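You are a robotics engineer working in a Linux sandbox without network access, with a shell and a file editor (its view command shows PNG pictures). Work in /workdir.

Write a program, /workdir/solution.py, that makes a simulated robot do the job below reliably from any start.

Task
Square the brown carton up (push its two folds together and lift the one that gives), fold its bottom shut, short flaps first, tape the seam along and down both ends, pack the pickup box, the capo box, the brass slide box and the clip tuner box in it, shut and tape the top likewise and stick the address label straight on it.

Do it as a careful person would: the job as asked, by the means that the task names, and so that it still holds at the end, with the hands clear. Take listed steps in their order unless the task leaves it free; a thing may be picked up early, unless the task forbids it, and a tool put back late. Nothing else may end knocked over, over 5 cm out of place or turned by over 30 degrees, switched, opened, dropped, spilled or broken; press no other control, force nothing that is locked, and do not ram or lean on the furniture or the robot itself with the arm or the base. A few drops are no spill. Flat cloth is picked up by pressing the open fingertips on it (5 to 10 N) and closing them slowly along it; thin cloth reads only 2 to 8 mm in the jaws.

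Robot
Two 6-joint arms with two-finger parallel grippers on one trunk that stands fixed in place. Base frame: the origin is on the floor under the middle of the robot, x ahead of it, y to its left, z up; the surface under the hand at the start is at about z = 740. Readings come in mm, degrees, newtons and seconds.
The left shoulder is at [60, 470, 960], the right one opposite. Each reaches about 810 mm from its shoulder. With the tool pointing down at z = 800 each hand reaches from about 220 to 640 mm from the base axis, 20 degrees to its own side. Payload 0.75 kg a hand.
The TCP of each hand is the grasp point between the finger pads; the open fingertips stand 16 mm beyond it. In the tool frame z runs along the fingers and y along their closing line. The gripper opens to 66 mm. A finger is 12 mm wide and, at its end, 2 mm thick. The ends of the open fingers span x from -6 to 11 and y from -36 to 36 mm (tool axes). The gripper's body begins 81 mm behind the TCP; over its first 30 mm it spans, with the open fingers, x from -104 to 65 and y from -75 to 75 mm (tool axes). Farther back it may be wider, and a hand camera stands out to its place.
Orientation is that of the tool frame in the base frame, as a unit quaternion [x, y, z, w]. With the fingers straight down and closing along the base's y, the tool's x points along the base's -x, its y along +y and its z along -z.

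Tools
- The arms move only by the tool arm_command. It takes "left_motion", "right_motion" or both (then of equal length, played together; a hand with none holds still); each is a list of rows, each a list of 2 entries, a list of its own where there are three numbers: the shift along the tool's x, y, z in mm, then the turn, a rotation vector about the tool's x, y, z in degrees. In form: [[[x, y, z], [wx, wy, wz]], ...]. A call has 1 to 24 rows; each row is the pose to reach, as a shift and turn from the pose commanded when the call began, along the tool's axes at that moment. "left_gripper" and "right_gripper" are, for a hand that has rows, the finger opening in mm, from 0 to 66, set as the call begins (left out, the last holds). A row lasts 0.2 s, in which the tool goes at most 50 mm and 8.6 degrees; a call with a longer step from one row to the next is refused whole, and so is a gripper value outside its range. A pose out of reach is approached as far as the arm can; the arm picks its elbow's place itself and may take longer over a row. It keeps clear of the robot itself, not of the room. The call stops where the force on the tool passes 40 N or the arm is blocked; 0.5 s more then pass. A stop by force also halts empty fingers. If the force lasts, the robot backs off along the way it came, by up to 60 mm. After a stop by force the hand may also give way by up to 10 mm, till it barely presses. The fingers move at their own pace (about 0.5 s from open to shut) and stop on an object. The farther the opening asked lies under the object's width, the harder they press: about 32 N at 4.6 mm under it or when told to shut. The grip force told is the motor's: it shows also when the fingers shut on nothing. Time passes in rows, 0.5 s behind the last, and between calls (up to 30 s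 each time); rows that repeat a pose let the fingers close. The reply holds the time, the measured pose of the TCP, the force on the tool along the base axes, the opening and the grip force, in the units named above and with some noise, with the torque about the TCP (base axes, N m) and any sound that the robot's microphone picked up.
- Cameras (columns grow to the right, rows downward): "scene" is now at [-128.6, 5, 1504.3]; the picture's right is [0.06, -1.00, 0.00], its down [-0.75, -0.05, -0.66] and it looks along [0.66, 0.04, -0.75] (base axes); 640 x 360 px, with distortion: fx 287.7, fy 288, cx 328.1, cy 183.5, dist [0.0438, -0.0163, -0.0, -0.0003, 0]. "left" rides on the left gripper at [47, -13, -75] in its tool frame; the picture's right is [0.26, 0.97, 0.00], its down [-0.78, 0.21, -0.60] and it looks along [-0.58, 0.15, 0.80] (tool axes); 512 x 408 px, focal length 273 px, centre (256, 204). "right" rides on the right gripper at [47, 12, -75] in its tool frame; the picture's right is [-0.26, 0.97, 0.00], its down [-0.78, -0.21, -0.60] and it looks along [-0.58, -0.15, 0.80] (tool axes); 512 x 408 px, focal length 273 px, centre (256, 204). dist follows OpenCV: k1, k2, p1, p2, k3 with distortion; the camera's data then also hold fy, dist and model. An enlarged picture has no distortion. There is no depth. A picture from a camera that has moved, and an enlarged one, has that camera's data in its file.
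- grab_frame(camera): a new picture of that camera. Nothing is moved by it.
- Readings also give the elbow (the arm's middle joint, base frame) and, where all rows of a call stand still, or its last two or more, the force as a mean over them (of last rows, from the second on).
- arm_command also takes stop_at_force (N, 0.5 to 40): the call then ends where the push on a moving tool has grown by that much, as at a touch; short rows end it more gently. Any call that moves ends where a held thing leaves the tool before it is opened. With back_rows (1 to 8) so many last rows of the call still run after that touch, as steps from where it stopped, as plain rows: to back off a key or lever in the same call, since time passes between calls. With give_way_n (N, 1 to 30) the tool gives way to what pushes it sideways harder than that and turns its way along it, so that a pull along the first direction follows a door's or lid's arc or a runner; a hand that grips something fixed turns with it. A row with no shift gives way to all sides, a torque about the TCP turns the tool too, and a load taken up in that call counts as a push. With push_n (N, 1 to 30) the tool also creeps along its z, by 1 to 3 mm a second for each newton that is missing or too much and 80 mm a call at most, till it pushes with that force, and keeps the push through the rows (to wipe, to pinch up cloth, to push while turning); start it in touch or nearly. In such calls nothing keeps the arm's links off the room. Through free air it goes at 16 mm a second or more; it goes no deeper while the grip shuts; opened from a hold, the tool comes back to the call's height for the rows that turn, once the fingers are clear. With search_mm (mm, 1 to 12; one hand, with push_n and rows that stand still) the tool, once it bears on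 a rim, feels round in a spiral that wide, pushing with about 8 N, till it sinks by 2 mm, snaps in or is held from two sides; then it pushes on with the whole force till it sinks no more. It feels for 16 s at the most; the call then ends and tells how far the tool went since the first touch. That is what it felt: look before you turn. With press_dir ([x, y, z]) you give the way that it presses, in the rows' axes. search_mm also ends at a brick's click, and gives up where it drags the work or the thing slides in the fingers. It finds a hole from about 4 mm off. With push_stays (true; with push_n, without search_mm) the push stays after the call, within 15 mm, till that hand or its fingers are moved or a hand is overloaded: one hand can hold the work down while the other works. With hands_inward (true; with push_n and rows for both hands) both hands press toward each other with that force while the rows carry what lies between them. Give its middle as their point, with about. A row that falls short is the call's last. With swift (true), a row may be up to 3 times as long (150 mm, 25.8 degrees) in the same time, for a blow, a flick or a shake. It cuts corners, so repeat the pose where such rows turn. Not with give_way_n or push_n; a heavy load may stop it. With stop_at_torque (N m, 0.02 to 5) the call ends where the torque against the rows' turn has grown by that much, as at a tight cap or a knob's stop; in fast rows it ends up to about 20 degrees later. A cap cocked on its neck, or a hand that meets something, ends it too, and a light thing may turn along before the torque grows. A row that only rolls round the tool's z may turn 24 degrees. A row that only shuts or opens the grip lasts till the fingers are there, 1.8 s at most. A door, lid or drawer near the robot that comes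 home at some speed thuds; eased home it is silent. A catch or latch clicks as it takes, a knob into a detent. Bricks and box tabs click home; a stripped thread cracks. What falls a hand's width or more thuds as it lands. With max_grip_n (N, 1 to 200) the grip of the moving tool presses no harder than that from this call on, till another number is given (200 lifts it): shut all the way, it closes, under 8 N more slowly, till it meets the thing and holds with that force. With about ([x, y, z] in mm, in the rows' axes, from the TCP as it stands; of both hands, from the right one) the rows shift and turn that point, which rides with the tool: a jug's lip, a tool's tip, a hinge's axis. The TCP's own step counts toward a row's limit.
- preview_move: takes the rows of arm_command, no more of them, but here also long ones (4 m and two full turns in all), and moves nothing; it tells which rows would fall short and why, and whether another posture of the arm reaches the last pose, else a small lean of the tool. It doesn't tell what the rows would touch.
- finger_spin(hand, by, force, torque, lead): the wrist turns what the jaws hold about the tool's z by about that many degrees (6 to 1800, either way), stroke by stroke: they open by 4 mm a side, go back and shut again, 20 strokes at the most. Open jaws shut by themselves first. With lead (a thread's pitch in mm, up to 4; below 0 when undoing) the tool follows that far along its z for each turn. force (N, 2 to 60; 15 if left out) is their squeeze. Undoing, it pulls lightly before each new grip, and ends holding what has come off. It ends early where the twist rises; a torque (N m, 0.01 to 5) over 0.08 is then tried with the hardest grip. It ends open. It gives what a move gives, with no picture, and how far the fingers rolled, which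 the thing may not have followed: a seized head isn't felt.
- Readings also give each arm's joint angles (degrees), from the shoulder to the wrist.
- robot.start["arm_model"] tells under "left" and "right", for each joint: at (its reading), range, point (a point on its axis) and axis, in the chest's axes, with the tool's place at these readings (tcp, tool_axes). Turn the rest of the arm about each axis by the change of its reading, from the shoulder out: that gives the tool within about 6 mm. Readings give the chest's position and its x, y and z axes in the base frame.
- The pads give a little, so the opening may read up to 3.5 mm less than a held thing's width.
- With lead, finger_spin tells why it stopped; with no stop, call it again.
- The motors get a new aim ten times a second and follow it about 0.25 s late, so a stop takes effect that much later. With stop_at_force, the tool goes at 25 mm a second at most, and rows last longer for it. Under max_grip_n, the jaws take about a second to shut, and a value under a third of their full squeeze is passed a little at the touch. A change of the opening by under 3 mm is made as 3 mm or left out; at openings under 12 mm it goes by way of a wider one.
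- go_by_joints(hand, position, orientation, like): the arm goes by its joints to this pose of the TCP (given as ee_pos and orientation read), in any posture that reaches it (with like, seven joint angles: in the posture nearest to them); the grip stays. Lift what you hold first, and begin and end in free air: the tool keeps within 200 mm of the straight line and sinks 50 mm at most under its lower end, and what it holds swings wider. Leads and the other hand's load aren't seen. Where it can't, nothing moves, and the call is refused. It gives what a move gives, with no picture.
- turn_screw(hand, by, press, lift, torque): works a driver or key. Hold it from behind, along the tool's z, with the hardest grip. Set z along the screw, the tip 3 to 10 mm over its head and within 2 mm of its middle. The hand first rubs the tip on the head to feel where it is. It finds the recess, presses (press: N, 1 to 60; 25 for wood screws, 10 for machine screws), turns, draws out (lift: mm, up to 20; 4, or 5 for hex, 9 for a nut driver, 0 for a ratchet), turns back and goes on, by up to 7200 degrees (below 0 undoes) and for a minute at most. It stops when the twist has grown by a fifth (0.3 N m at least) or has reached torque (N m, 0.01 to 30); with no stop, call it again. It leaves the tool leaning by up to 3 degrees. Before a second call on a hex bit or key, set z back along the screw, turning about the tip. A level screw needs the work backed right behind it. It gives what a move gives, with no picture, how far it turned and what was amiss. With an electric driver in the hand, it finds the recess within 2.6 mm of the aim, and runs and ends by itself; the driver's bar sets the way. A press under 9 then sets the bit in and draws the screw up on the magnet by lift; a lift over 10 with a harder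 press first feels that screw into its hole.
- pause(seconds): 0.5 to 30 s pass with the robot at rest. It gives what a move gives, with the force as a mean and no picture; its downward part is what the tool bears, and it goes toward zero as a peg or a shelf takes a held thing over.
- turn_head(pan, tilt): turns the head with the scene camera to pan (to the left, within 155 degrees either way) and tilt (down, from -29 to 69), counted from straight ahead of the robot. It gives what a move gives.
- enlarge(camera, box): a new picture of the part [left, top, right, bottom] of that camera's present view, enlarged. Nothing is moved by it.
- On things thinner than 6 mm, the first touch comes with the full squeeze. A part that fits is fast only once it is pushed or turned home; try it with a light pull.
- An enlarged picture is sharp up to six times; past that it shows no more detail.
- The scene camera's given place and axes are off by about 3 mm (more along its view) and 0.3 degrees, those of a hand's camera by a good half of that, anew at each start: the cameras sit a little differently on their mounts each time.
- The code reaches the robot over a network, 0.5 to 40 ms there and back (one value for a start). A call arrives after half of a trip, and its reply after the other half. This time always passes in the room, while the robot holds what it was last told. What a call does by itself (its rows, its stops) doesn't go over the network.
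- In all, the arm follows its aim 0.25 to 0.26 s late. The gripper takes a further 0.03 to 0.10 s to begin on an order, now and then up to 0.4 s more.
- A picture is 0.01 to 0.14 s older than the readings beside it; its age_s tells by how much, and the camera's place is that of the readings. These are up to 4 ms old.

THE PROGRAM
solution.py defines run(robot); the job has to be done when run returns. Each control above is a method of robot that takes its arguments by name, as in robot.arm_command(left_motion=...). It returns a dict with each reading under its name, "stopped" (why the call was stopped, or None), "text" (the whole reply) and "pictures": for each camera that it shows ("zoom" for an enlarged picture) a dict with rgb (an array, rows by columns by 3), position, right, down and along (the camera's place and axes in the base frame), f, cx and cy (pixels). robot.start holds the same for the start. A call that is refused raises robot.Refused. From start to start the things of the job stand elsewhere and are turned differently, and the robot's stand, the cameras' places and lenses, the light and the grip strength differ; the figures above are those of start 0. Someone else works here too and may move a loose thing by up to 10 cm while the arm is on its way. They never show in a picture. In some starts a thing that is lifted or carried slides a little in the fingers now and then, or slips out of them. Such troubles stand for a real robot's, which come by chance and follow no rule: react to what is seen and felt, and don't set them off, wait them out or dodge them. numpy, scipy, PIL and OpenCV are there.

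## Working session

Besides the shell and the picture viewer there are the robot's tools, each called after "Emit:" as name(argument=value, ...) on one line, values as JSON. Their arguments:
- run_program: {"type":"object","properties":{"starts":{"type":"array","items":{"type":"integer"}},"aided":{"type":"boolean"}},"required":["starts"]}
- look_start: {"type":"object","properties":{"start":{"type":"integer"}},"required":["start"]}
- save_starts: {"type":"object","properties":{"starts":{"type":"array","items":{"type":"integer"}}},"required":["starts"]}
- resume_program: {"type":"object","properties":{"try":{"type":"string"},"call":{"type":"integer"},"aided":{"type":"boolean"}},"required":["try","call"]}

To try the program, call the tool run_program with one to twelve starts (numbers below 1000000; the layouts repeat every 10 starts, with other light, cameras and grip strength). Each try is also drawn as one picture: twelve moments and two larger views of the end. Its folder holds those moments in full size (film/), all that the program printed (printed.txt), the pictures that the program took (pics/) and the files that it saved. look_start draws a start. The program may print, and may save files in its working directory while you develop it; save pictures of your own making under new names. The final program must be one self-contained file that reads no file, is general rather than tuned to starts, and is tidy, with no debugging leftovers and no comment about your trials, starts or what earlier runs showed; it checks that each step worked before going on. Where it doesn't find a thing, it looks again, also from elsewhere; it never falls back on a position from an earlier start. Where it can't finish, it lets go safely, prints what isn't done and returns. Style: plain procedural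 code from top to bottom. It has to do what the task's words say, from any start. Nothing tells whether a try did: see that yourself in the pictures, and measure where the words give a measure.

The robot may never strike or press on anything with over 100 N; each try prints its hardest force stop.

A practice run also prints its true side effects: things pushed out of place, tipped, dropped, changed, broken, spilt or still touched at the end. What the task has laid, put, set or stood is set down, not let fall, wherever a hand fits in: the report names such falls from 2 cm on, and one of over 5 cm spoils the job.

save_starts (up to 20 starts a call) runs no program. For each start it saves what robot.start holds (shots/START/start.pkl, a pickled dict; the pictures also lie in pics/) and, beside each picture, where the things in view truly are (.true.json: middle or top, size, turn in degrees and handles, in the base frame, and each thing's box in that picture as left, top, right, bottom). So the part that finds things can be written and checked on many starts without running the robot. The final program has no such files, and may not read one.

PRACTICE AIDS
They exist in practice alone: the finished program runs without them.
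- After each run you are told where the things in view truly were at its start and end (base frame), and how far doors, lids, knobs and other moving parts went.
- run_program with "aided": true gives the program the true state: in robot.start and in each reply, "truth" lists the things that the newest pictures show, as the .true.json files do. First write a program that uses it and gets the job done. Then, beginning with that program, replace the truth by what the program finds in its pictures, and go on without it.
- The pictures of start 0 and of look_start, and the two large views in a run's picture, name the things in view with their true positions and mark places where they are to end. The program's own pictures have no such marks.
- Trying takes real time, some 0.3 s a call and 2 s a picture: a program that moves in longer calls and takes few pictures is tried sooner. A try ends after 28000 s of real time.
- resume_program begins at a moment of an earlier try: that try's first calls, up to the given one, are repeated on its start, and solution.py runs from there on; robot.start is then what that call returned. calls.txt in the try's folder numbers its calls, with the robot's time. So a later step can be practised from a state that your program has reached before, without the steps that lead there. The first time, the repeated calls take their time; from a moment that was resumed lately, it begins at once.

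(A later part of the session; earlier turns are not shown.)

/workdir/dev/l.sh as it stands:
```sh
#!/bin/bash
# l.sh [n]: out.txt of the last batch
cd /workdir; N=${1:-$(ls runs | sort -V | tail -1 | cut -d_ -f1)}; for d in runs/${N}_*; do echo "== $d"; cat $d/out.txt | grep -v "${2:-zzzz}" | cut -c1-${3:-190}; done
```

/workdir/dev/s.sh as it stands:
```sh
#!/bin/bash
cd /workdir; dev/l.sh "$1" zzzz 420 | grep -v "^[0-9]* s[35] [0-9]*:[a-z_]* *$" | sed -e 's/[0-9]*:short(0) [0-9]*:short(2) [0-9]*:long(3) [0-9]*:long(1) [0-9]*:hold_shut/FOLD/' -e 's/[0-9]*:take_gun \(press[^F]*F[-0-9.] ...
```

```bash
cd /workdir && cat src/60_square.py src/65_flaps.py
```

```text
# ---------------------------------------------------------------- squaring the carton up

def see_tube():
    found = seek(find_tube, vec(430, 20, TABLE + 60))
    need(found is not None, "the carton was not found")
    fold, angle = found[:2]
    left, right = min(0, WIDTH * cos(angle)), max(0, WIDTH * cos(angle)) + LENGTH
    S.blocks["carton"] = block(fold @ pose(X * (left + right) / 2), (right - left + 4, TUBE, WIDTH * sin(angle) + 7))
    return fold, angle


def at_folds(fold, angle, squeeze=0.0, off=vec(0, 0, 0)):
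    """The left fingertips at the crease of the left fold, the right fingers against the fold that is to rise."""
    yaw, u = bearing(fold[:, 0]), fold[:3, 0]
    slant = pointing(yaw + np.interp(angle, (40, 85), (25, 0)), 43 + angle / 32) @ turn(UP, 90)
    up_wall = vec(cos(angle), 0, sin(angle)) * np.interp(angle, (30, 50), (0, 8))
    left = tip_at(place(fold, vec(-4, 0, 3.5) + up_wall + off * (-1, 1, 1)), slant)
    over = np.interp(angle, (55, 90), (0, 1))
    rising = vec(LENGTH + 3 + WIDTH * cos(angle) + 9 * over, 0, max(2, WIDTH * sin(angle) - 6))
    right = tip_at(place(fold, rising + off), pointing(yaw + 180, 12 - 27 * over))
    return {"left": (left, u * squeeze), "right": (right, -u * squeeze - UP * 4.5 * over)}


def move_both(stations, **options):
    return move(**{hand: [station[hand] for station in stations] for hand in HANDS}, **options)


def fingertips(hand):
    return place(actual(hand), TIP)


def on_top_wall(hand, fold, angle, height=0.0, force=0.0):
    """A hand's open fingertips on the lying tube's upper wall, near its own end of it."""
    along, tool = (45, (0, 25)) if hand == "left" else (212, (180, 30))
    point = place(fold, (along + WIDTH * cos(angle), 0, 6 + WIDTH * sin(angle) + height))
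    return tip_at(point, pointing(bearing(fold[:, 0]) + tool[0], tool[1])), -UP * force


def flat_zone(fold):
    """Points that the flat carton takes up, and the hands as they come to its folds."""
    fingers = [place(at_folds(fold, 2, off=X * out)[hand][0], hand_points(gap))
               for hand, gap in zip(HANDS, (0, 40)) for out in (0, 12)]
    return np.vstack(fingers + [place(fold, list(product(np.linspace(0, 410, 11), np.linspace(-135, 135, 7), [8])))])


def work_zone():
    """Points over the table where the carton will stand or bar the way, and at the tape gun and the hand on it."""
    area = vec(*[(S.work[0, 3] + x, y, TABLE + 20) for x in range(-155, 311, 31) for y in range(-222, 182, 31)])
    gun = gun_spot(S.gun)
    return np.vstack([area, place(gun, np.vstack([ROLL[:16, 0], [0 * X]])), gun_hand_points(gun)])


def place_to_open(fold):
    """Where the flat carton can be opened well: where it is, or else as near to that as can be."""
    fixed = [S.blocks[name] for name in ("feeder", "leaflet", "stand", *GUN_PARTS)]

    def merit(spot):
        x, y, _ = place(spot, X * 205)
        off_middle = max(abs(x - S.work[0, 3] - 15) - 80, abs(y - 10) - 70, 0)
        askew = max(abs(bearing(spot[:, 0]) + 90) - 12, 0)
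        return min(clearance(flat_zone(spot), fixed), 5 if spot is fold else 12) - off_middle - askew

    if merit(fold) >= 5:
        return fold
    spots = [flat_pose(S.work[0, 3] + x, y, yaw) @ pose(-X * 205)
             for x, y, yaw in product(range(-45, 76, 15), range(-30, 61, 15), (-82, -90, -98))]
    best = max(spots, key=lambda spot: merit(spot) - apart(spot, fold) / 40 - turned(spot, fold) / 20)
    return best if merit(best) > merit(fold) + 4 else fold


def on_flat(fold, angle, height=0.0, force=0.0):
    """Both hands' open fingertips on the nearly flat carton, well apart."""
    slope, yaw = vec(cos(angle), 0, sin(angle)), bearing(fold[:, 0]) + 90
    return {hand: (tip_at(place(fold, spot + UP * (6 + height)), pointing(yaw - SIDE[hand] * 25, 5)), -UP * force)
            for hand, spot in zip(HANDS, (slope * 60, slope * WIDTH + X * 140))}


def drag_flat(seen, angle, goal):
    """Press on the flat carton, on its near side if it lies far off, and slide it to the goal."""
    nearer = pose(-Y * np.clip(place(seen, X * 310)[0] - 470, 0, 100))
    fold, goal = seen @ nearer, goal @ nearer
    for hand in HANDS:
        travel(hand, on_flat(fold, angle, 60)[hand][0], 60)
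    if apart(see_tube()[0], seen) < 14:
        pressed = [on_flat(fold, a, force=5) for a in (angle, angle / 2, 2)]
        move_both([on_flat(fold, angle, 10)] + pressed, step=8, hold=1)
        move_both([on_flat(between(fold, goal, share), 2, force=5) for share in (0.25, 0.5, 0.75, 1)], step=10, swing=2)
        move_both([on_flat(goal, angle, height) for height in (5, 60)], step=12)


def leave_folds(fold, angle, lifted):
    """Let the lifted fold down again and take the hands off."""
    if not S.adrift:
        move_both([at_folds(fold, a, 4) for a in np.linspace(lifted, angle, 5)], step=10)
    move_both([{hand: tip_at(fingertips(hand) + UP * z - fold[:3, 0] * SIDE[hand] * 14, aim(hand)[:3, :3])
                for hand in HANDS} for z in (1, 90)], step=12)


def opened_to(angle):
    """The lying tube, if it is seen to be opened about so far."""
    found = find_tube(look(vec(430, 20, TABLE + 60), 520))
    return found[:2] if found is not None and abs(found[1] - angle) < 15 else None


def open_tube(seen, angle, squeeze, height):
    """Push the folds together, lift the one that gives and bring the tube to where it will be stood up.

    The flat carton only gives when it is pushed at the height of its crease, so that is felt from the table.
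    """
    for hand, gap in zip(HANDS, (0, 40)):
        travel(hand, at_folds(seen, angle, off=vec(12, 0, 60))[hand][0], gap)
    if apart(see_tube()[0], seen) > 14:
        return None
    stopped = move_both([at_folds(seen, angle, off=vec(12, 0, z)) for z in (15, 3, -5)], step=10, hold=1)
    floor = fingertips("left")[2] - TABLE
    if stopped or floor > 9:
        return leave_folds(seen, angle, angle)
    fold, lifted = shifted(seen, UP * (floor + height - 3.5)), max(40, angle + 10)
    touch = [at_folds(fold, angle, off=X * 12), at_folds(fold, angle, 2), at_folds(fold, angle, 6)]
    if move_both(touch, step=4, hold=1):
        return leave_folds(fold, angle, angle)
    angles = np.linspace(angle, lifted, 12)
    stopped = move_both([at_folds(fold, a, np.interp(a, (15, 40), (squeeze, 8))) for a in angles], step=5, hold=1)
    if stopped or not opened_to(lifted):
        return leave_folds(fold, angle, lifted)
    goal = flat_pose(S.work[0, 3], -30, -80) @ pose(-X * LENGTH / 2)
    stopped = move_both([at_folds(between(fold, goal, share), lifted * (1 - share) + 94 * share, 8 - 5 * share)
                         for share in np.linspace(0, 1, 12)], step=12, swing=3, hold=1)
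    return leave_folds(goal, 40, 94) if stopped else opened_to(94) or leave_folds(goal, 40, 94)


def overbend(fold, angle):
    """Bend the tube's creases well past square, so that they spring back to square."""
    u = fold[:3, 0]
    move(left=[shifted(actual("left"), shift) for shift in (-u * 40 + UP * 20, -u * 60 + UP * 200)], step=30)
    move(left=[on_top_wall("left", fold, angle, height) for height in (40, 12)], grips={"left": 60})
    move(left=on_top_wall("left", fold, angle, force=6), step=6, hold=1)
    move(right=[shifted(actual("right"), shift) for shift in (u * 25, u * 40 + UP * 60)])
    move(right=[on_top_wall("right", fold, angle, height) for height in (40, 12)], grips={"right": 60})
    move(right=on_top_wall("right", fold, angle, force=5), step=6, hold=1)
    nudge("left", UP * 40, UP * 90 - u * 220, step=30)
    sway_tube(fold, angle, 146)


def sway_tube(fold, start, end):
    """With the right fingers on the upper wall, lean the tube from one angle to another, and let it come back."""
    move(right=[on_top_wall("right", fold, angle, force=4) for angle in np.linspace(start, end, 8)], step=14, hold=1)
    move(right=[on_top_wall("right", fold, angle, force=4) for angle in np.linspace(end, 90, 8)], step=14, hold=1)
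    move(right=on_top_wall("right", fold, 90, 50), step=8)


def square_carton():
    pushes = cycle([(14, 2.9), (15, 1.9), (15, 3.9), (16, 2.9)])
    survey()
    for _ in range(12):
        park(*HANDS)
        fold, angle = see_tube()
        if abs(angle - 90) < 5:
            return
        if angle > 70:
            travel("right", on_top_wall("right", fold, angle, 40)[0], 60)
            move(right=[on_top_wall("right", fold, angle, 10), on_top_wall("right", fold, angle, force=5)], step=8)
            sway_tube(fold, angle, 145 if angle < 90 else 35)
            continue
        angle, goal = 2.5 if angle < 6 else angle, place_to_open(fold)
        if angle < 6:
            clear_zone(np.vstack([flat_zone(between(fold, goal, share)) for share in (0.5, 1)] + [work_zone()]))
        if goal is not fold:
            drag_flat(fold, angle, goal)
            continue
        opened = open_tube(fold, angle, *next(pushes))
        if opened is not None:
            overbend(*opened)
    raise Failed("the carton could not be squared up")


def stand_carton():
    """Take the lying tube by its upper bottom flap and stand it, bottom up, at the work place."""
    for _ in range(3):
        fold, angle = see_tube()
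        held = pose((WIDTH * cos(angle) - 45, 24 - TUBE, WIDTH + 4), axes(heading(50), UP))
        lying, standing = fold @ pose((LENGTH / 2, TUBE / 2, 0)), S.work @ pose(-Y * (WIDTH / 2 + 2))
        midway = flat_pose(*place(S.work, 0 * X)[:2], bearing(fold[:, 0])) @ pose(-Y * (WIDTH / 2 + 2))
        way = [lying @ held @ pose(-UP * 65), lying @ held]
        way += [between(lying, midway, sin(tilt)) @ pose(UP * 12, turn(X, -tilt)) @ held for tilt in range(0, 91, 10)]
        way += [between(midway, standing, share) @ pose(UP * 12, turn(X, -90)) @ held for share in (0.33, 0.67, 1)]
        way += [standing @ pose(-UP, turn(X, -90)) @ held @ pose(-UP * back) for back in (0, 75)]
        way = max(way, [tool @ pose(0, turn(UP, 180)) for tool in way], key=lambda way: path_joints("left", way)[1])
        travel("left", way[0], 60)
        if apart(see_tube()[0], fold) < 12:
            move(left=way[1], step=15)
            grip("left", 0)
            move(left=way[2:-2], step=15, swing=5)
            move(left=way[-2], step=5, hold=1)
            grip("left", 50)
            move(left=way[-1], step=15)
            S.blocks["carton"] = block(S.work, (LENGTH, WIDTH, TUBE))
        park("left")
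        if see_standing(BOTTOM_UP, [OPEN]) is not None:
            return
    raise Failed("the carton could not be stood on its top")


# ---------------------------------------------------------------- folding the flaps

def see_carton(rim, stages=STAGES):
    seen = see_standing(rim, stages) or see_standing(rim)
    need(seen is not None, "the carton is no longer standing where it can be seen")
    return seen


def at(frame, tool, force=np.zeros(3)):
    """A waypoint that is given in a frame of the carton."""
    return frame @ tool, frame[:3, :3] @ force


def folded(flap, angle):
    """The direction from a flap's hinge to its edge."""
    return UP * cos(angle) + INWARD[flap] * sin(angle)


def short_flap_ramp(flap, angle):
    """Shut fingers whose sloping side bears on a short flap's edge, so that pressing down folds it in."""
    lean = np.interp(angle, (40, 100), (48, 0))
    side = max(angle, lean + 22)
    rotation = axes(Y * 0.45 - folded(flap, lean) * 0.89, folded(flap, lean + 90) * -INWARD[flap][0])
    hinge = vec(0, 25, -4) - INWARD[flap] * 119
    return tip_at(hinge + FLAP * folded(flap, angle) - 28 * folded(flap, side) - 3 * folded(flap, side + 90), rotation)


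def fold_short_flap(top, flap, start, end):
    first = short_flap_ramp(flap, start)
    travel("right", top @ shifted(first, vec(0, -40, 70)), 0)
    move(right=[top @ shifted(first, UP * z) for z in (25, 8)], step=15)
    stopped = move(right=[at(top, short_flap_ramp(flap, angle), INWARD[flap] * 1.5 - UP * 4)
                          for angle in range(start, end + 1, 5)], step=8, hold=1)
    nudge("right", UP * 60, UP * 160 - top[:3, 1] * 50, step=20)
    return stopped


def short_flap_hold(height, back=0):
    """Open fingers that hold both short flaps down, clear of the front flap's way."""
    tilt = 32 + height / 12
    rotation = axes(Y * 0.3 - folded(RIGHT, tilt) * 0.954, -folded(RIGHT, tilt + 90))
    rotation = rotation if rotation[1, 0] < 0 else rotation @ turn(UP, 180)
    return tip_at(vec(58 - back, 54, height - 4) + 34.5 * folded(RIGHT, tilt + 90), rotation)


def long_flap_ramp(flap, angle, height=0.0):
    """Shut fingers that lie across a long flap's edge, always with the same spot, so that they do not drag it."""
    rotation = pointing(115, np.interp(angle, (30, 90), (95, 45)))
    edge = vec(72, -WIDTH / 2, height) + FLAP * folded(FRONT, angle)
    return pose(0, turn(UP, 180 * (flap == BACK))) @ pose(edge - rotation @ vec(14, 0, -5), rotation)


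def fold_long_flap(top, flap, start, hold_short):
    """Fold a long flap right down and let it come back; for the first part, hold the short flaps under it."""
    hand = "right" if flap == FRONT else "left"
    travel(hand, top @ long_flap_ramp(flap, start, 45), 0)
    if hold_short:
        travel("left", top @ short_flap_hold(160, 60), 66)
        move(left=[top @ short_flap_hold(*where) for where in ((105, 25), (70, 5), (35, 0))]
             + [at(top, short_flap_hold(0), -UP * 6)], step=10)
    down = [at(top, long_flap_ramp(flap, angle), -UP * (5 + angle / 40)) for angle in [*range(start, 90, 5), 93]]
    first = max(1, (45 - start) // 5)
    stopped = move(**{hand: [top @ long_flap_ramp(flap, start, 8)] + down[:first]}, step=8, hold=1)
    if hold_short:
        move(left=[top @ short_flap_hold(*where) for where in ((50, 0), (110, 25), (170, 120))], step=20)
    if not stopped and lag(hand)[2] < 14:
        back = [at(top, long_flap_ramp(flap, angle), UP * (40 - angle) / 12) for angle in range(85, 39, -5)]
        move(**{hand: down[first:] + down[-1:] + back}, step=8)
    nudge(hand, UP * 60, UP * 70 - top[:3, :3] @ INWARD[flap] * 70)


def on_flap(flap, angle, along):
    """The point of a long flap that a fingertip follows as it presses the flap down."""
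    return X * along - INWARD[flap] * WIDTH / 2 + 58 * folded(flap, angle) + 2 * folded(flap, angle - 90)


def seam_hold(angle, height=0.0):
    """Open fingers with one tip on the back flap; when that is down, the other is on the front flap."""
    return tip_at(on_flap(BACK, angle, -60) + vec(0, -28, height), pointing(0, 45))


def hold_shut(top):
    """Press both long flaps down, and leave the left hand on them."""
    front = {angle: tip_at(on_flap(FRONT, angle, 60), pointing(115, 42)) for angle in range(30, 91, 10)}
    travel("right", top @ shifted(front[30], vec(0, -15, 55)), 0)
    travel("left", top @ seam_hold(30, 55), 56)
    move(right=[at(top, front[angle], UP * (30 - angle) / 10) for angle in front], step=8, hold=1)
    move(left=[at(top, seam_hold(angle), UP * (30 - angle) / 7) for angle in front], step=8, hold=1)
    move(left=at(top, seam_hold(90), -UP * 11), right=top @ shifted(front[90], vec(0, -10, 50)), step=8)
    S.busy.add("left")
    rim = top[2, 3] - TABLE
    S.blocks["carton"] = block(shifted(top, -UP * rim), (LENGTH + 6, WIDTH + 6, rim + 5))
    park("right")


def shift_carton(top, angles):
    """Pinch an upright flap and draw the carton over the table, as far toward the work place as the arm can."""
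    start, rim, ways = flat_pose(*top[:2, 3], bearing(top[:, 0])), top[2, 3] - TABLE, []
    for flap in [flap for flap in (FRONT, BACK, LEFT, RIGHT) if abs(angles[flap]) < 15]:
        edge = UP * (rim - 2) - INWARD[flap] * (LENGTH, WIDTH, 0) / 2 + (FLAP - 26) * folded(flap, angles[flap])
        for share, hand, end, pitch in product((1, 0.6, 0.3), HANDS, (90, -90), (0, 20, 40)):
            held = tip_at(edge, pointing(bearing(INWARD[flap]) + end, pitch))
            way = [between(start, S.work, t) @ held for t in np.linspace(0, share, 6)]
            way = [shifted(way[0], UP * 55), *way, shifted(way[-1], UP * 55)]
            ways.append((share + min(path_joints(hand, way)[1], 12) / 12, hand, way))
    _, hand, way = max(ways, key=lambda entry: entry[0])
    travel(hand, way[0], 44)
    if not move(**{hand: way[1]}, step=10):
        grip(hand, 0)
        move(**{hand: [shifted(tool, UP * 2) for tool in way[1:-1]]}, step=10, swing=3, hold=1)
        grip(hand, 44)
    nudge(hand, UP * 55)


def steer_carton(top):
    """Squeeze the carton between two upright edges and slide it to the work place."""
    def astride(share, squeeze=0.0, out=0.0):
        frame = between(top, shifted(S.work, UP * (top[2, 3] - TABLE)), share)
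        return at_corners(frame[:3, 3] - UP * 48, bearing(frame[:, 0]) - DIAGONAL, 0, 42, squeeze, out)

    for hand in HANDS:
        travel(hand, astride(0, out=50)[hand][0], 66)
    move_both([astride(0, out=6)] + [astride(share, 8) for share in (0, 0.5, 1)], step=8, swing=3, hold=1)
    move_both([astride(1, out=4), astride(1, out=50)], step=10)
    S.blocks["carton"] = block(S.work, S.blocks["carton"][1])


def shut_flaps(rim):
    """Fold the short flaps, then the long ones, looking after each one; the left hand ends holding them shut."""
    for _ in range(14):
        park(*HANDS)
        top, angles = see_carton(rim)
        short = min(RIGHT, LEFT, key=lambda flap: angles[flap] > 45)
        astray = max(np.linalg.norm(top[:2, 3] - S.work[:2, 3]) / 22, turned(top, S.work) / 6)
        if astray > 1 and np.abs(angles).min() < 15:
            shift_carton(top, angles)
        elif astray > 2:
            steer_carton(top)
        elif angles[short] < 45:
            fold_short_flap(top, short, int(max(angles[short] - 5, 0)), 120 if rim == BOTTOM_UP else 105)
        elif angles[FRONT] < 27:
            fold_long_flap(top, FRONT, int(angles[FRONT]), hold_short=True)
        elif angles[BACK] < 27:
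            fold_long_flap(top, BACK, int(angles[BACK]), hold_short=False)
        else:
            hold_shut(top)
            return
    raise Failed("the flaps could not be shut")
```

```bash
cd /workdir && cat src/70_tape.py src/75_flip.py
```

```text
# ---------------------------------------------------------------- taping

GUN_GRIP = pose((-177, 33.6, 1), pointing(180, -35))
# From postures like this one the wrist can roll the gun the short way round to the carton.
AT_GUN = vec(0, 20, 130, -90, 0, -90)
GUN_PARTS = ("roll", "handle", "roller")
ROLLER = 12.0
NOSE = np.vstack([drum(0, 0, ROLLER, -24, 24), prism(vec([-11, -6], [-9, -5], [-57, 85], [-59, 84]), -24, 24)])
END = LENGTH / 2 + 3
WALL, OVER, TAPE_DOWN = END + ROLLER, ROLLER + 1.5, 55.0


def gun_way(gun, held):
    """Tool poses from above down to the lying gun, turned a little if the wrist needs that."""
    tool = gun @ held
    ways = [[pose(tool[:3, 3] + UP * z, turn(UP, yaw) @ tool[:3, :3] @ turn(Y, z / 6)) for z in (70, 35, 0)]
            for yaw in sorted(range(-14, 15), key=abs)]
    return max(ways, key=lambda way: min(path_joints("right", way, AT_GUN)[1], 4))


def gun_hand_points(gun):
    return np.vstack([place(tool, hand_points(66)) for tool in gun_way(gun, GUN_GRIP)])


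def gun_spot(gun):
    """Where the hand can take the gun: where it lies, or drawn away from the robot's stand as far as need be."""
    points, along = gun_hand_points(gun), gun[:3, 0]
    draw = next((far for far in range(0, 150, 5) if clearance(points + along * far, [S.blocks["stand"]]) > 7), 0)
    return shifted(gun, along * (draw + 6)) if draw else gun


def slide_gun(goal):
    """Take the lying gun by the top of its handle and slide it to the goal."""
    way = [between(S.gun, goal, share) for share in np.linspace(0, 1, 5)]
    fixed = [item for name, item in S.blocks.items() if name not in (*GUN_PARTS, *BOXES)]
    grips = [pose((along, 33.6, 16), pointing(yaw, pitch))
             for along in (-192, -230, -270) for pitch in (8, -8, 25, -25, 40, -40) for yaw in (0, 180)]
    held = max(grips, key=lambda held: min(6, *(room_to_lower("right", gun @ held, 60, 66, fixed) for gun in way)))
    travel("right", shifted(S.gun @ held, UP * 60), 66)
    view = look(place(S.gun, ROLL_AT), 520)
    bare = cv2.mean(colours(view)["table"].astype(np.float32), outline(view, place(S.gun, np.vstack([ROLL, HANDLE]))))
    if bare[0] < 0.15 and not move(right=S.gun @ held, step=8, hold=1):
        S.gun_home = S.gun if S.gun_home is None else S.gun_home
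        grip("right", 0)
        move(right=[shifted(gun @ held, UP * 2) for gun in way[1:]], step=6, swing=2, hold=1)
        grip("right", 66)
    nudge("right", UP * 60)
    park("right")


def see_gun():
    gun = seek(find_gun, S.gun[:3, 3])
    need(gun is not None, "the tape gun was not found")
    note_gun(gun)
    return gun


def gun_still_there():
    again = find_gun(look(place(S.gun, ROLL_AT), 520))
    return again is not None and np.linalg.norm(place(again, ROLL_AT) - place(S.gun, ROLL_AT)) < 8


def holds_gun():
    return 15 < gap_of("right") < 27


def hold_gun(held):
    """Note how the gun sits in the right hand."""
    S.gun_grip = held
    S.held["right"] = place(inverse(held), np.vstack([ROLL[:16, 0], ROLL[:16, 3], HANDLE[:4, 0], [0 * X]]))
    S.load["right"], S.contact["right"] = (5.5, place(inverse(held), (-120, 48, 0))), inverse(held)[:3, 3]


def take_gun():
    """Grip the gun and lift it. If it has slipped and lies elsewhere, slide it back first."""
    for _ in range(6):
        gun = see_gun()
        spot = gun_spot(gun if S.gun_home is None else S.gun_home)
        if gun_spot(gun) is not gun or apart(gun, spot) > 30 or turned(gun, spot) > 15:
            slide_gun(spot)
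            continue
        way = gun_way(gun, GUN_GRIP)
        travel("right", joints_for("right", way[0], AT_GUN), 66)
        if gun_still_there():
            stopped = move(right=way[1:], step=8, hold=1)
            grip("right", 66 if stopped else 0)
            if holds_gun():
                for part in GUN_PARTS:
                    del S.blocks[part]
                S.gun, S.gun_home = None, gun if S.gun_home is None else S.gun_home
                hold_gun(GUN_GRIP)
                S.busy.add("right")
                return move(right=way[1], step=8)
            grip("right", 66)
            move(right=way[1::-1])
        park("right")
    raise Failed("the tape gun could not be gripped")


def raise_gun(goal):
    """Turn the gun upright on its way to the goal, low over the table so that it cannot fall far."""
    start, end = gun_pose() @ pose(ROLL_AT), goal @ inverse(S.gun_grip) @ pose(ROLL_AT)
    for share in (0.2, 0.4, 0.6, 0.8, 1):
        need(holds_gun(), "the tape gun slipped out of the fingers")
        x, y, _ = between(start, end, share ** 3)[:3, 3]
        yaw = bearing(start[:, 1]) - 90 + share * wrap(bearing(end[:, 1]) - bearing(start[:, 1]))
        tool = flat_pose(x, y, yaw) @ pose(0, turn(Y, 90 * share)) @ pose(-ROLL_AT) @ S.gun_grip
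        postures = (joints_for("right", shifted(tool, UP * z)) for z in range(80, 300, 15))
        free = (joints for joints in postures if joint_margin("right", joints) > 3 and room_for("right", [joints]) > 26)
        travel("right", next(free, goal), pace=0.7)
    travel("right", goal, pace=0.7)


def gun_in_hand(view, tool):
    """How the gun sits in the fingers, in which it may have tipped and slid; None if it is not seen there."""
    masks = colours(view)
    parts = [(np.vstack([ROLL, NOSE]), evidence(masks, "orange", "red") + 1.3 * masks["brown"] - masks["white"]),
             (HANDLE, evidence(masks, "red") - masks["white"])]

    def held(values):
        return GUN_GRIP @ pose(values[:3], turn(values[3:]))

    def merit(values):
        fit = sum(covered(view, place(tool @ inverse(held(values)), faces), weights) for faces, weights in parts)
        return fit - np.sum((values / (2, 0.3, 2, 0.3, 4, 0.3)) ** 2)

    guesses = [vec(x, 0, z, 0, tip, 0) for tip in range(-24, 25, 6) for x in (-10, 0, 10) for z in (-10, 0, 10)]
    values = climb(merit, max(guesses, key=merit), vec(4, 1, 4, 1, 3, 1), 3)[0]
    roll = outline(view, place(tool @ inverse(held(values)), ROLL))
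    return held(values) if cv2.mean(parts[0][1], roll)[0] > 0.35 else None


def put_gun_back():
    spot = gun_spot(S.gun_home)
    way = gun_way(spot, pose(S.gun_grip[:3, 3] * (1, 1, 0), GUN_GRIP[:3, :3]))
    travel("right", joints_for("right", way[0], AT_GUN), pace=0.6)
    move(right=[way[1], shifted(way[2], UP * 12)], step=6)
    S.load["right"] = (0.0, TIP)
    move(right=way[2], step=3, hold=1)
    grip("right", 66)
    empty_hand("right")
    move(right=way[1::-1])
    note_gun(spot)
    S.busy.discard("right")
    park("right")
    if apart(see_gun(), S.gun_home) > 18:
        slide_gun(S.gun_home)
        see_gun()
    S.gun_home = None


def roller_at(top, along, height, lean, force=np.zeros(3)):
    """A waypoint with the gun's roller over the seam's line and its handle leaning toward the near end."""
    nose = X * sin(lean) - UP * cos(lean)
    return at(top, pose((along, 0, height), np.column_stack([nose, np.cross(-Y, nose), -Y])) @ S.gun_grip, force)


def beside_tape(aside, height):
    """The left fingers where they press on the carton once the gun has passed."""
    return tip_at(vec(35, 55 + aside, 6 + height), pointing(-48, 48))


def roll(top, *stations, brace=None, step=6):
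    """Take the roller through stations; the left hand, if it braces the carton, pushes so hard along the seam."""
    holding = None if brace is None else (aim("left"), top[:3, 0] * brace - UP * 17)
    return move(left=holding, right=[roller_at(top, *station) for station in stations], step=step, swing=3, hold=1)


def roller_place(top):
    return place(inverse(top), gun_pose()[:3, 3])


def start_tape(rim, force):
    """Roll the tape's end up the far wall and onto the seam. The push may slide the carton, so it is looked at anew."""
    top = see_carton(rim, [SHUT])[0]
    roll(top, (WALL + 25, -35, -15), (WALL + 4, -TAPE_DOWN, -15), brace=0, step=12)
    roll(top, (WALL, -TAPE_DOWN, -15, -X * force), brace=force - 4.5)
    roll(top, (WALL, 0, -10, -X * force), (WALL - 4, OVER + 2, 0, -X * 4), (END - 16, OVER + 4, 15), brace=3)
    for inset in (16, 28, 40):
        top = see_carton(rim, [SHUT])[0]
        roll(top, (END - inset, OVER + 3, 18), (END - inset, OVER, 20, -UP * 12), brace=0)
        if roller_place(top)[2] > 3:
            roll(top, (70, OVER, 22, -UP * 12))
            return top
        roll(top, (WALL, OVER, 15), (END, OVER + 8, 15))
    raise Failed("the roller could not be brought onto the seam")


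def end_tape(top, force):
    """Roll the tape along the seam and down the near wall, and cut it there."""
    lifted = shifted(aim("left"), UP * 35 - top[:3, 0] * 20)
    move(left=[lifted, top @ tip_at(vec(-60, 140, 45), pointing(-10, 30)), top @ beside_tape(80, 35)], step=20)
    roll(top, (-50, OVER, 28, -UP * 12), step=8)
    move(left=[top @ beside_tape(0, 25), top @ beside_tape(0, 6), at(top, beside_tape(0, 0), -UP * 17)], step=10,
         grips={"left": 0}, hold=1)
    roll(top, (8 - END, OVER, 32, -UP * 12), (-END, OVER, 48, -UP * 8), (-WALL, 0, 58, -UP * 2))
    for beyond in (4, 10, 16, 22):
        roll(top, (-WALL - beyond, -14, 62))
        if roller_place(top)[2] < -5:
            break
    roll(top, (-WALL, -14, 62, X * force), brace=4.5 - force)
    roll(top, (-WALL, 7 - TAPE_DOWN, 62, X * force), step=4)
    S.heard = ""
    for lean in (45, 35, 27, 20):
        if "snap" not in S.heard:
            roll(top, (-WALL, 7 - TAPE_DOWN, lean, X * 5))
    clear = roller_at(top, -WALL - 35, 7 - TAPE_DOWN, 35)[0]
    move(right=[shifted(clear, top[:3, :3] @ shift) for shift in vec([0, 0, 0], [0, -70, 55], [70, -170, 65])], step=15)
    nudge("left", UP * 70)
    S.busy.discard("left")


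def tape_seam(rim, force):
    top = see_carton(rim, [SHUT])[0]
    take_gun()
    raise_gun(roller_at(top, END + 55, 40, 5)[0])
    held = gun_in_hand(look(place(top, (END + 40, 0, 170)), 400), actual("right"))
    need(holds_gun() and held is not None, "the tape gun slipped out of the fingers")
    hold_gun(held)
    move(right=roller_at(top, END + 45, 20, 0))
    end_tape(start_tape(rim, force), force)
    put_gun_back()
    park("left")


def under_tape(view, top, end=0):
    """The share of the seam that is under tape, or that of the upper part of the far (1) or near (-1) wall."""
    strip = cuboid(vec(0, 12, 28), END * end, 0, -33) if end else cuboid(vec(LENGTH - 10, 12, 0), low=3)
    return cv2.mean(colours(view)["orange"].astype(np.float32), outline(view, place(top, strip)))[0]


def is_taped(rim):
    """Whether the tape shows along the seam and down both ends. The far end is looked at from the right hand."""
    top, angles = see_carton(rim)
    view = look(top[:3, 3], 360)
    if angles.min() < 80 or min(under_tape(view, top), under_tape(view, top, -1)) < 0.9:
        return False
    eye, wall = place(top, [(END + 110, -150, 50), (END, 0, -25)])
    postures = [joints_for("right", pose(eye, axes(wall - eye, -UP) @ turn(UP, spin)) @ inverse(S.mount["right"]))
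                for spin in range(0, 360, 30)]
    postures = [joints for joints in postures if joint_margin("right", joints) > 5]
    travel("right", max(postures, key=lambda joints: room_for("right", [joints])), 66)
    share = under_tape(hand_look("right"), top, 1)
    park("right")
    return share > 0.8


def seal(rim):
    """Shut the flaps that are uppermost and tape them, if need be once more and harder."""
    for force in (7.5, 9, 10):
        shut_flaps(rim)
        tape_seam(rim, force)
        if is_taped(rim):
            return
    raise Failed("the tape did not stick all along the seam and down both ends")


# ---------------------------------------------------------------- turning the carton over

DIAGONAL = np.degrees(np.arctan2(WIDTH, LENGTH))
CORNER_SPAN, CORNER_HEIGHT = 240.0, 60.0


def at_corners(middle, azimuth, rolled, tilt, squeeze=0.0, out=0.0):
    """Both hands' open fingers astride opposite upright edges of the carton, which is rolled about the line between."""
    across = heading(azimuth)
    spin = turn(across, -rolled)
    side = spin @ heading(azimuth + 90)
    return {hand: (tip_at(middle - s * (across * (CORNER_SPAN / 2 + out) + side * 11),
                          axes(across * s * cos(tilt) - spin @ UP * sin(tilt), side * s)), across * s * squeeze)
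            for hand, s in SIDE.items()}


def between_hands():
    return abs(np.linalg.norm(fingertips("left") - fingertips("right")) - CORNER_SPAN) < 12


def turn_over(top):
    """Squeeze the carton between two edges, roll it over in the air and set it down on its taped bottom."""
    start, azimuth = top[:3, 3] - UP * CORNER_HEIGHT, bearing(top[:, 0]) - DIAGONAL
    high, end = vec(440, -20, 1015), vec(S.work[0, 3] - 5, 0, TABLE + CORNER_HEIGHT - 2)
    lift = [at_corners(start * (1 - t) + high * t + UP * 40 * sin(180 * t), azimuth * (1 - t) - 88 * t, 0,
                       35 - 20 * t, 10) for t in np.linspace(0, 1, 7)]
    over = [at_corners(high, -88, rolled, 15 * cos(rolled), 10) for rolled in range(0, 181, 15)]
    down = [at_corners(high * (1 - t) + end * t, -88 + 26 * t, 180, -15 - 30 * min(1.5 * t, 1), 10)
            for t in np.linspace(0, 1, 7)]
    ready = at_corners(start, azimuth, 0, 35, out=50)
    for hand in HANDS:
        travel(hand, ready[hand][0], 66)
    if apart(see_carton(BOTTOM_UP, [SHUT])[0], top) > 8:
        return
    move_both([at_corners(start, azimuth, 0, 35, out=6), lift[0]], step=6, hold=2)
    if not between_hands():
        return move_both([ready])
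    for stations in (lift, over, down):
        for _ in range(3):
            if not move_both(stations, step=12, swing=5, hold=1):
                break
            stations = stations[np.argmin([np.abs(station["left"][0] - aim("left")).sum() for station in stations]):]
    move_both([at_corners(end + UP * z, -62, 180, -45, out=out) for z, out in ((0, 4), (5, 45), (60, 80))], step=10)
    S.blocks["carton"] = block(flat_pose(*end[:2], -62 - DIAGONAL), (LENGTH + 6, WIDTH + 6, UPRIGHT + FLAP + 3))


def flip_carton():
    for _ in range(4):
        park(*HANDS)
        if stands_upright():
            return
        turn_over(see_carton(BOTTOM_UP, [SHUT])[0])
    raise Failed("the carton could not be turned over")


def stands_upright():
    """Whether the carton stands on its bottom with its flaps up, rather than on its flaps."""
    view = look(vec(S.work[0, 3], -30, TABLE + 100), 500)
    fits = [find_standing(view, rim, flaps) for rim, flaps in ((UPRIGHT, OPEN), (BOTTOM_UP, SHUT))]
    need(any(fits), "the carton is no longer standing where it can be seen")
    return under_tape(view, max(filter(None, fits), key=lambda fit: fit[2])[0] @ pose(UP * BOTTOM_UP)) < 0.3


# ---------------------------------------------------------------- packing

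FLOOR = TABLE + 7


def packing_spots(name, footprint):
    """Places for a box along the carton's middle, on its floor or on a packed box; the lowest come first."""
    size = S.blocks[name][1]
    packed = [S.blocks[key] for key in BOXES if key not in S.unpacked]
    spots = []
    for along in (-54, 54) if size[0] > 80 else (-45, 45, -54, 54, -25, 25, 0):
        frame = footprint @ pose(X * along)
        under = [(spot, extent) for spot, extent in packed
                 if abs(place(inverse(frame), spot[:3, 3])[0]) < (size[0] + extent[0]) / 2 + 2]
        level, bearer = max([(item[0][2, 3] + item[1][2], item) for item in under], key=lambda entry: entry[0],
                            default=(FLOOR, None))
        goal = shifted(frame, UP * (level - TABLE))
        steady = bearer is None or clearance([goal[:3, 3] - UP * 10], [bearer]) < -8
        if steady and level + size[2] < TABLE + UPRIGHT - 11:
            spots.append((goal, int(TABLE + UPRIGHT + FLAP + 15 - level)))
    return sorted(spots, key=lambda spot: -spot[1])


def walls_of(footprint):
    """The open carton's four walls with their upright flaps, as obstacles."""
    half = vec(LENGTH, WIDTH, 0) / 2 + 98
    return [block(footprint @ pose(-inward * half), np.where(inward == 0, (600, 600, UPRIGHT + FLAP), 200))
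            for inward in INWARD]


def seen_inside(name, hand, footprint):
    """Look down into the carton for a box that has slipped out: roughly where it is in there, or None."""
    for along, aside, pitch in ((-20, 0, -30), (40, -30, -45), (70, 30, -45)):
        tool = footprint @ pose((along * SIDE[hand], aside, 232), pointing(90 + 90 * SIDE[hand], pitch))
        if joint_margin(hand, joints_for(hand, tool)) > 2:
            travel(hand, tool, 66)
            view = hand_look(hand)
            opening = outline(view, place(footprint, cuboid(vec(LENGTH - 20, WIDTH - 20, 0), low=UPRIGHT + FLAP)))
            for points in blobs(view, colours(view)[BOXES[name][0]] & (opening > 0), TABLE + 55, 400)[:1]:
                middle, _, _, yaw = rectangle(points)
                return block(flat_pose(*middle, yaw, FLOOR), BOXES[name][1])
    return None


def pack_boxes():
    for _ in range(14):
        if not S.unpacked:
            break
        survey()
        name, footprint = S.unpacked[0], see_carton(UPRIGHT, [OPEN])[0] @ pose(-UP * UPRIGHT)
        inside = packing_spots(name, footprint), walls_of(footprint)
        halfway = (spot for spot in free_spots(name, work_zone(), handy=True) if plan_carry(name, *inside, spot[0]))
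        plan = plan_carry(name, *inside) or plan_carry(name, halfway)
        need(plan is not None, f"the {name} box is out of reach")
        carry_box(name, *plan)
        lying = S.blocks.get(name) or seen_inside(name, plan[0], footprint)
        if lying and clearance([lying[0][:3, 3]], [S.blocks["carton"]]) < -3:
            S.blocks[name] = lying
            S.unpacked.remove(name)
    need(not S.unpacked, "the boxes could not all be packed")
    for name in BOXES:
        del S.blocks[name]
```

```bash
cd /workdir && cat src/80_label.py src/90_run.py
```

```text
# ---------------------------------------------------------------- the label

# Where the label goes: along the middle of the front flap.
LABEL_ON_TOP = pose((0, 42, 3))


def label_held(label, held, along, height, pitch):
    """The tool's pose when the label's gripped end is at that place in a label's frame and slopes down so far."""
    return label @ pose((along - LABEL[0] / 2, 0, height), turn(Y, pitch)) @ held


def laying_way(label, held):
    """Tool poses that touch the hanging label down with its far end and then draw it back flat."""
    return [label_held(label, held, LABEL[0] - 111 * sin(angle), 111 * cos(angle) + 25 * (angle < 15),
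                       np.clip(90 - angle, 30, 55)) for angle in (14, 20, 30, 40, 50, 60, 70, 77, 82)]


def label_ways(target):
    """A pinch on the label's free end that suits the left arm, the way to it, and the way on to over the target."""
    options = []
    for oblique, pitch, side in product(range(-70, -9, 5), (15, 22, 30, 38), (1, -1)):
        held = tip_at(X * 11, axes(heading(oblique), UP * side))
        reach = [label_held(S.label, held, along, height, pitch) for along, height in ((-35, 70), (-32, 5), (0, 5))]
        peel = [label_held(S.label, held, *where) for where in ((-22, 22, pitch), (-25, 100, 30))]
        lay = laying_way(target, held)
        high, over = label_held(S.label, held, 60, 180, 45), shifted(lay[0], UP * 30)
        across = [between(high, over, share) for share in np.linspace(0, 1, 6)]
        margin = path_joints("left", reach + peel + across + lay)[1]
        room = clearance(np.vstack([place(tool, hand_points(24)[8:]) for tool in reach + peel]), S.blocks.values())
        options.append((min(margin, 15) + 2 * min(room, 10) - abs(oblique + 25) / 10 - pitch / 10,
                        held, reach, peel + across))
    return max(options, key=lambda option: option[0])[1:]


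def take_label(target):
    """Pinch the label's free end, peel it off and take it over the target. Returns the pinch."""
    for _ in range(4):
        survey()
        del S.blocks["label"]
        held, reach, carry = label_ways(target)
        travel("left", reach[0], 24)
        move(left=reach[1], step=12)
        again = find_label(look(S.label[:3, 3], 300))
        if again is not None and apart(again, S.label) < 6:
            if not move(left=reach[2], step=6, hold=1):
                grip("left", 0)
                move(left=carry[0], step=5)
                move(left=carry[1:], step=14, swing=4)
                if find_label(look(S.label[:3, 3], 300)) is None:
                    return held
                continue
        move(left=reach[1::-1], step=12, grips={"left": 24})
    raise Failed("the label could not be taken from its feeder")


def label_error(frame):
    """How far the label is shifted and turned from a frame over the carton, or None if it does not show there."""
    view = look(frame[:3, 3], 240)
    masks = colours(view)
    around = masks["brown"] | masks["orange"] | masks["table"]
    change, share = refit(view, frame, LABEL, masks["white"] * 1.0 - around)
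    return change if share > 0.4 else None


def dab(label, along, aside, height=0.0, force=0.0):
    """The right fingertips on the label."""
    return at(label, tip_at(vec(along, aside, height + 1), pointing(90, 22)), -UP * force)


def lay_label():
    """Lay the label on the carton, set it straight before it sticks, and draw the left fingers out from under it."""
    label = see_carton(UPRIGHT, [SHUT])[0] @ LABEL_ON_TOP
    held = take_label(label)
    label = aimed = see_carton(UPRIGHT, [SHUT])[0] @ LABEL_ON_TOP
    move(left=laying_way(aimed, held)[0], step=10, hold=6)
    move(left=laying_way(aimed, held)[1:-3], step=6, swing=3)
    for _ in range(3):
        move(left=laying_way(aimed, held)[-3], step=5, swing=2, hold=2)
        error = label_error(label @ pose((5, 0, 10), turn(Y, 15)))
        if error is None or np.all(np.abs(error) < (14, 7, 4)):
            break
        aimed = aimed @ inverse(flat_pose(*error, 0))
    move(left=laying_way(aimed, held)[-2:], step=5, swing=3)
    travel("right", dab(label, 40, 0, 60)[0], 0)
    move(right=[dab(label, 40, 0, 10), dab(label, 40, 0, force=8)], step=8, hold=2)
    grip("left", 12)
    back = -aim("left")[:3, 2] * (1, 1, 0)
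    nudge("left", back * 35, back * 60 + UP * 50, step=8)
    park("left")
    move(right=dab(label, 40, 0, 20))


def smooth_label():
    """Press the label down all over, and see that it lies straight."""
    park(*HANDS)
    label = see_carton(UPRIGHT, [SHUT])[0] @ LABEL_ON_TOP
    error = label_error(label)
    need(error is not None, "the label is not on the carton")
    label = label @ flat_pose(*error, 0)
    travel("right", dab(label, 22, -22, 50)[0], 44)
    for along, aside in product((22, 0, -22), (-22, 22)):
        move(right=[dab(label, along, aside, 12), dab(label, along, aside, force=10)], step=8, hold=2)
        move(right=dab(label, along, aside, 12))
    park("right")
    need(abs(error[2]) < 5, f"the label is {abs(error[2]):.0f} degrees askew")

# ---------------------------------------------------------------- the job

def begin(robot):
    S.robot, S.reading, S.heard, S.adrift = robot, robot.start, "", set(HANDS)
    S.head_error, S.gun, S.gun_home, S.busy, S.unpacked = np.eye(4), None, None, set(), list(BOXES)
    S.blocks = {"table": block(flat_pose(600, 0, 0, TABLE - 200), (1200, 2400, 200)),
                "stand": block(flat_pose(0, 0, 0, 633), (360, 1400, 200))}
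    for name in ("offset", "joints", "force", "way", "sent", "gap", "load", "contact", "held", "base", "mount",
                 "mount_error", "white"):
        setattr(S, name, {})
    for hand in HANDS:
        S.offset[hand], S.base[hand], S.gap[hand] = np.zeros(6), np.eye(4), gap_of(hand)
        empty_hand(hand)
        view = as_view(robot.start["pictures"][hand], hand)
        S.mount[hand], S.white[hand] = inverse(actual(hand)) @ view.frame, white_point(view)
        anchor_command(hand)


def look_around():
    note_backdrop()
    S.work = flat_pose(max(405, S.table_edge + 105), -72, -36)


def let_go():
    """Set down what the hands hold, open them and take them out of the way."""
    for hand in HANDS[::-1]:
        if hand == "right" and S.gun is None and S.gun_home is not None:
            if holds_gun():
                nudge(hand, UP * 40, step=10)
                put_gun_back()
            else:
                note_gun(S.gun_home)
        elif len(S.held[hand]):
            height = int(place(aim(hand), S.held[hand])[:, 2].min() - TABLE)
            lower_box(hand, shifted(aim(hand), -UP * height), height)
        empty_hand(hand)
        move(**{hand: actual(hand)}, grips={hand: max(S.gap[hand], min(gap_of(hand) + 12, 66))}, hold=3)
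        S.busy.discard(hand)
    park(*HANDS)


STEPS = (("calibrate the arms", calibrate),
         ("look at the table", look_around),
         ("square the carton up", square_carton),
         ("stand it bottom up", stand_carton),
         ("shut and tape its bottom", lambda: seal(BOTTOM_UP)),
         ("turn it over", flip_carton),
         ("pack the boxes", pack_boxes),
         ("shut and tape its top", lambda: seal(UPRIGHT)),
         ("lay the label on it", lay_label),
         ("press the label down", smooth_label))


def attempt(action):
    """Do something. Returns what went wrong, or None."""
    try:
        action()
    except Exception as trouble:
        return str(trouble) or type(trouble).__name__
    return None


def run(robot):
    begin(robot)
    for index, (name, step) in enumerate(STEPS):
        for _ in range(4):
            S.blocked = []
            trouble = attempt(step)
            if trouble is None:
                break
            print(f"Trouble in the step '{name}': {trouble}.")
            attempt(let_go)
        else:
            print("Not done:", "; ".join(name for name, _ in STEPS[index:]) + ".")
            return
    print("Done: the carton is packed, taped and labelled.")
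```

```bash
cd /workdir && ls runs | sort -V | tail -14 && dev/s.sh 124 | cut -c1-330 | head -90
```

```text
122_start201
123_start319
124_start320
124_start321
124_start322
124_start323
124_start324
124_start325
124_start326
124_start327
124_start328
124_start329
124_start335
124_start337
== runs/124_start320
85 s2 93:(brass ) 117:open_tube(14) SWAY  @[405 -49] -80.0
163 s4 FOLD TAPE press[-15.7   4.9   7.7] F-6.8  @[ 343 -135] -40.0
286 s6 291:(pickup) ALL4 
407 s7 410:shift_carton FOLD TAPE press[-14.6   3.8   8.1] F-7.0  @[449  11] -38.0
550 s9 553:label_error=[ 0.7  2.  -0.1] 
== runs/124_start321
84 s2 92:(pickup) 117:(capo) 141:(clip t) 166:drag_flat 175:drag_flat 184:drag_flat 193:open_tube(14) SWAY  @[405 -51] -78.0
239 s4 FOLD 289:slide_gun 288:take_gun press[-21.1   8.2   5.4] F-6.3 312:start_tape 320:end_tape 340:slide_gun 350:is_taped=True  @[ 345 -139] -35.0
  [393] STOP stopped in row 3 (left hand): at 40 N
379 s6 384:(pickup) 402:(pickup) LOW161 lag[-1.   1.8  5. ] 430:(capo) 462:(capo) 490:(brass ) LOW127 lag[0.3 1.  5.4] 520:(clip t) 552:(clip t) 
574 s7 577:shift_carton FOLD 635:slide_gun 634:take_gun press[-22.6   5.1   6. ] F-5.8 658:start_tape 666:end_tape 686:slide_gun 696:is_taped=True  @[451   5] -37.0
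729 s9 732:label_error=[ 5.9 -4.4 -1.1] 
== runs/124_start322
85 s2 93:(pickup) 117:(brass ) 141:(clip t) 164:open_tube(14) SWAY  @[409 -50] -79.0
210 s4 FOLD TAPE press[-19.2   5.2   5.7] F-6.4  @[ 338 -129] -39.0
445 s7 448:shift_carton FOLD TAPE press[-19.6   4.9   7.4] F-6.3  @[450  11] -37.0
585 s9 588:label_error=[ 3.3 -3.   0.1] 
== runs/124_start323
85 s2 ALL4 188:drag_flat 197:open_tube(14) SWAY  @[418 -42] -80.0
243 s4 FOLD TAPE press[-18.6   4.6   6.5] F-6.8  @[ 345 -131] -38.0
477 s7 480:shift_carton FOLD TAPE press[-19.6   5.4   6. ] F-6.0  @[454   5] -37.0
615 s9 618:label_error=[ 1.8 -1.  -0.5] 
== runs/124_start324
85 s2 93:(pickup) 117:(capo) 141:(clip t) 166:open_tube(14) SWAY  @[398 -50] -82.0
212 s4 FOLD TAPE press[-20.6   5.3   5.8] F-6.6  @[ 347 -136] -37.0
447 s7 450:shift_carton FOLD TAPE press[-20.9   4.8   4.2] F-6.1  @[451  13] -38.0
588 s9 591:label_error=[-0.2  1.  -0.1] 
== runs/124_start325
85 s2 ALL4 192:drag_flat 201:open_tube(14) SWAY  @[401 -44] -78.0
247 s4 FOLD TAPE press[-17.    5.2   4.4] F-7.3  @[ 343 -135] -37.0
371 s6 376:(pickup) 404:(capo) 432:(brass ) LOW124 lag[-1.8  0.6  4.1] 460:(clip t) 492:(clip t) 
514 s7 517:shift_carton FOLD TAPE press[-17.9   5.4   7.5] F-7.5  @[450   6] -38.0
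657 s9 660:label_error=[ 1.2  1.  -0.3] 
== runs/124_start326
84 s2 92:(pickup) 116:(capo) 142:(clip t) 165:open_tube(14) SWAY  @[407 -53] -79.0
211 s4 FOLD TAPE press[-18.9   5.4   5.4] F-7.0  @[ 337 -134] -39.0
445 s7 448:shift_carton FOLD TAPE press[-19.2   6.4   6.3] F-6.5  @[453   7] -38.0
584 s9 587:label_error=[ 0.  -1.9 -0.6] 
== runs/124_start327
85 s2 ALL4 177:drag_flat 186:open_tube(14) SWAY  @[400 -33] -78.0
232 s4 FOLD TAPE press[-19.2   6.3   5.9] F-6.9  @[ 344 -137] -36.0
  [400] STOP stopped in row 7 (right hand): the held thing left the tool
355 s6 360:(pickup) 388:(capo) 418:(capo) 446:(brass ) 472:(clip t) 
493 s7 496:shift_carton FOLD TAPE press[-20.    6.9   5.3] F-6.5  @[450  16] -37.0
630 s9 633:label_error=[-0.6  1.7 -0. ] 
== runs/124_start328
85 s2 ALL4 191:drag_flat 200:drag_flat 209:open_tube(14) SWAY  @[405 -58] -76.0
255 s4 FOLD 305:slide_gun 304:take_gun press[-17.8   3.9   6.9] F-6.5 329:start_tape 337:end_tape 358:slide_gun 368:is_taped=True  @[ 344 -134] -37.0
508 s7 511:shift_carton FOLD 569:slide_gun 568:take_gun press[-18.8   5.3   7.9] F-6.6 592:start_tape 600:end_tape 621:slide_gun 631:is_taped=True  @[453  12] -36.0
666 s9 669:label_error=[ 3.8 -1.6 -0.8] 
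== runs/124_start329
85 s2 ALL4 191:open_tube(14) SWAY  @[415 -52] -76.0
237 s4 FOLD TAPE press[-21.8   5.2   6.1] F-6.1  @[ 347 -136] -37.0
472 s7 475:shift_carton FOLD TAPE press[-21.1   4.8   5.6] F-6.3  @[459   7] -38.0
612 s9 615:label_error=[ 3.2 -0.2  0. ] 
== runs/124_start335
85 s2 ALL4 192:drag_flat 201:open_tube(14) SWAY  @[405 -49] -79.0
247 s4 FOLD TAPE press[-17.7   5.6   6.1] F-7.3  @[ 346 -137] -38.0
480 s7 483:shift_carton FOLD TAPE press[-17.8   6.4   7.4] F-7.3  @[449  13] -36.0
620 s9 623:label_error=[-0.5 -2.1 -0.9] 
== runs/124_start337
85 s2 ALL4 188:drag_flat 197:open_tube(14) SWAY  @[399 -45] -81.0
243 s4 FOLD TAPE press[-21.1   4.2   8. ] F-6.3  @[ 342 -139] -36.0
366 s6 ALL4 480:(clip t) 
502 s7 505:shift_carton FOLD TAPE press[-18.5   5.7   7.3] F-6.6  @[446  15] -37.0
641 s9 644:label_error=[ 0.1 -0.3 -0.5] 
```

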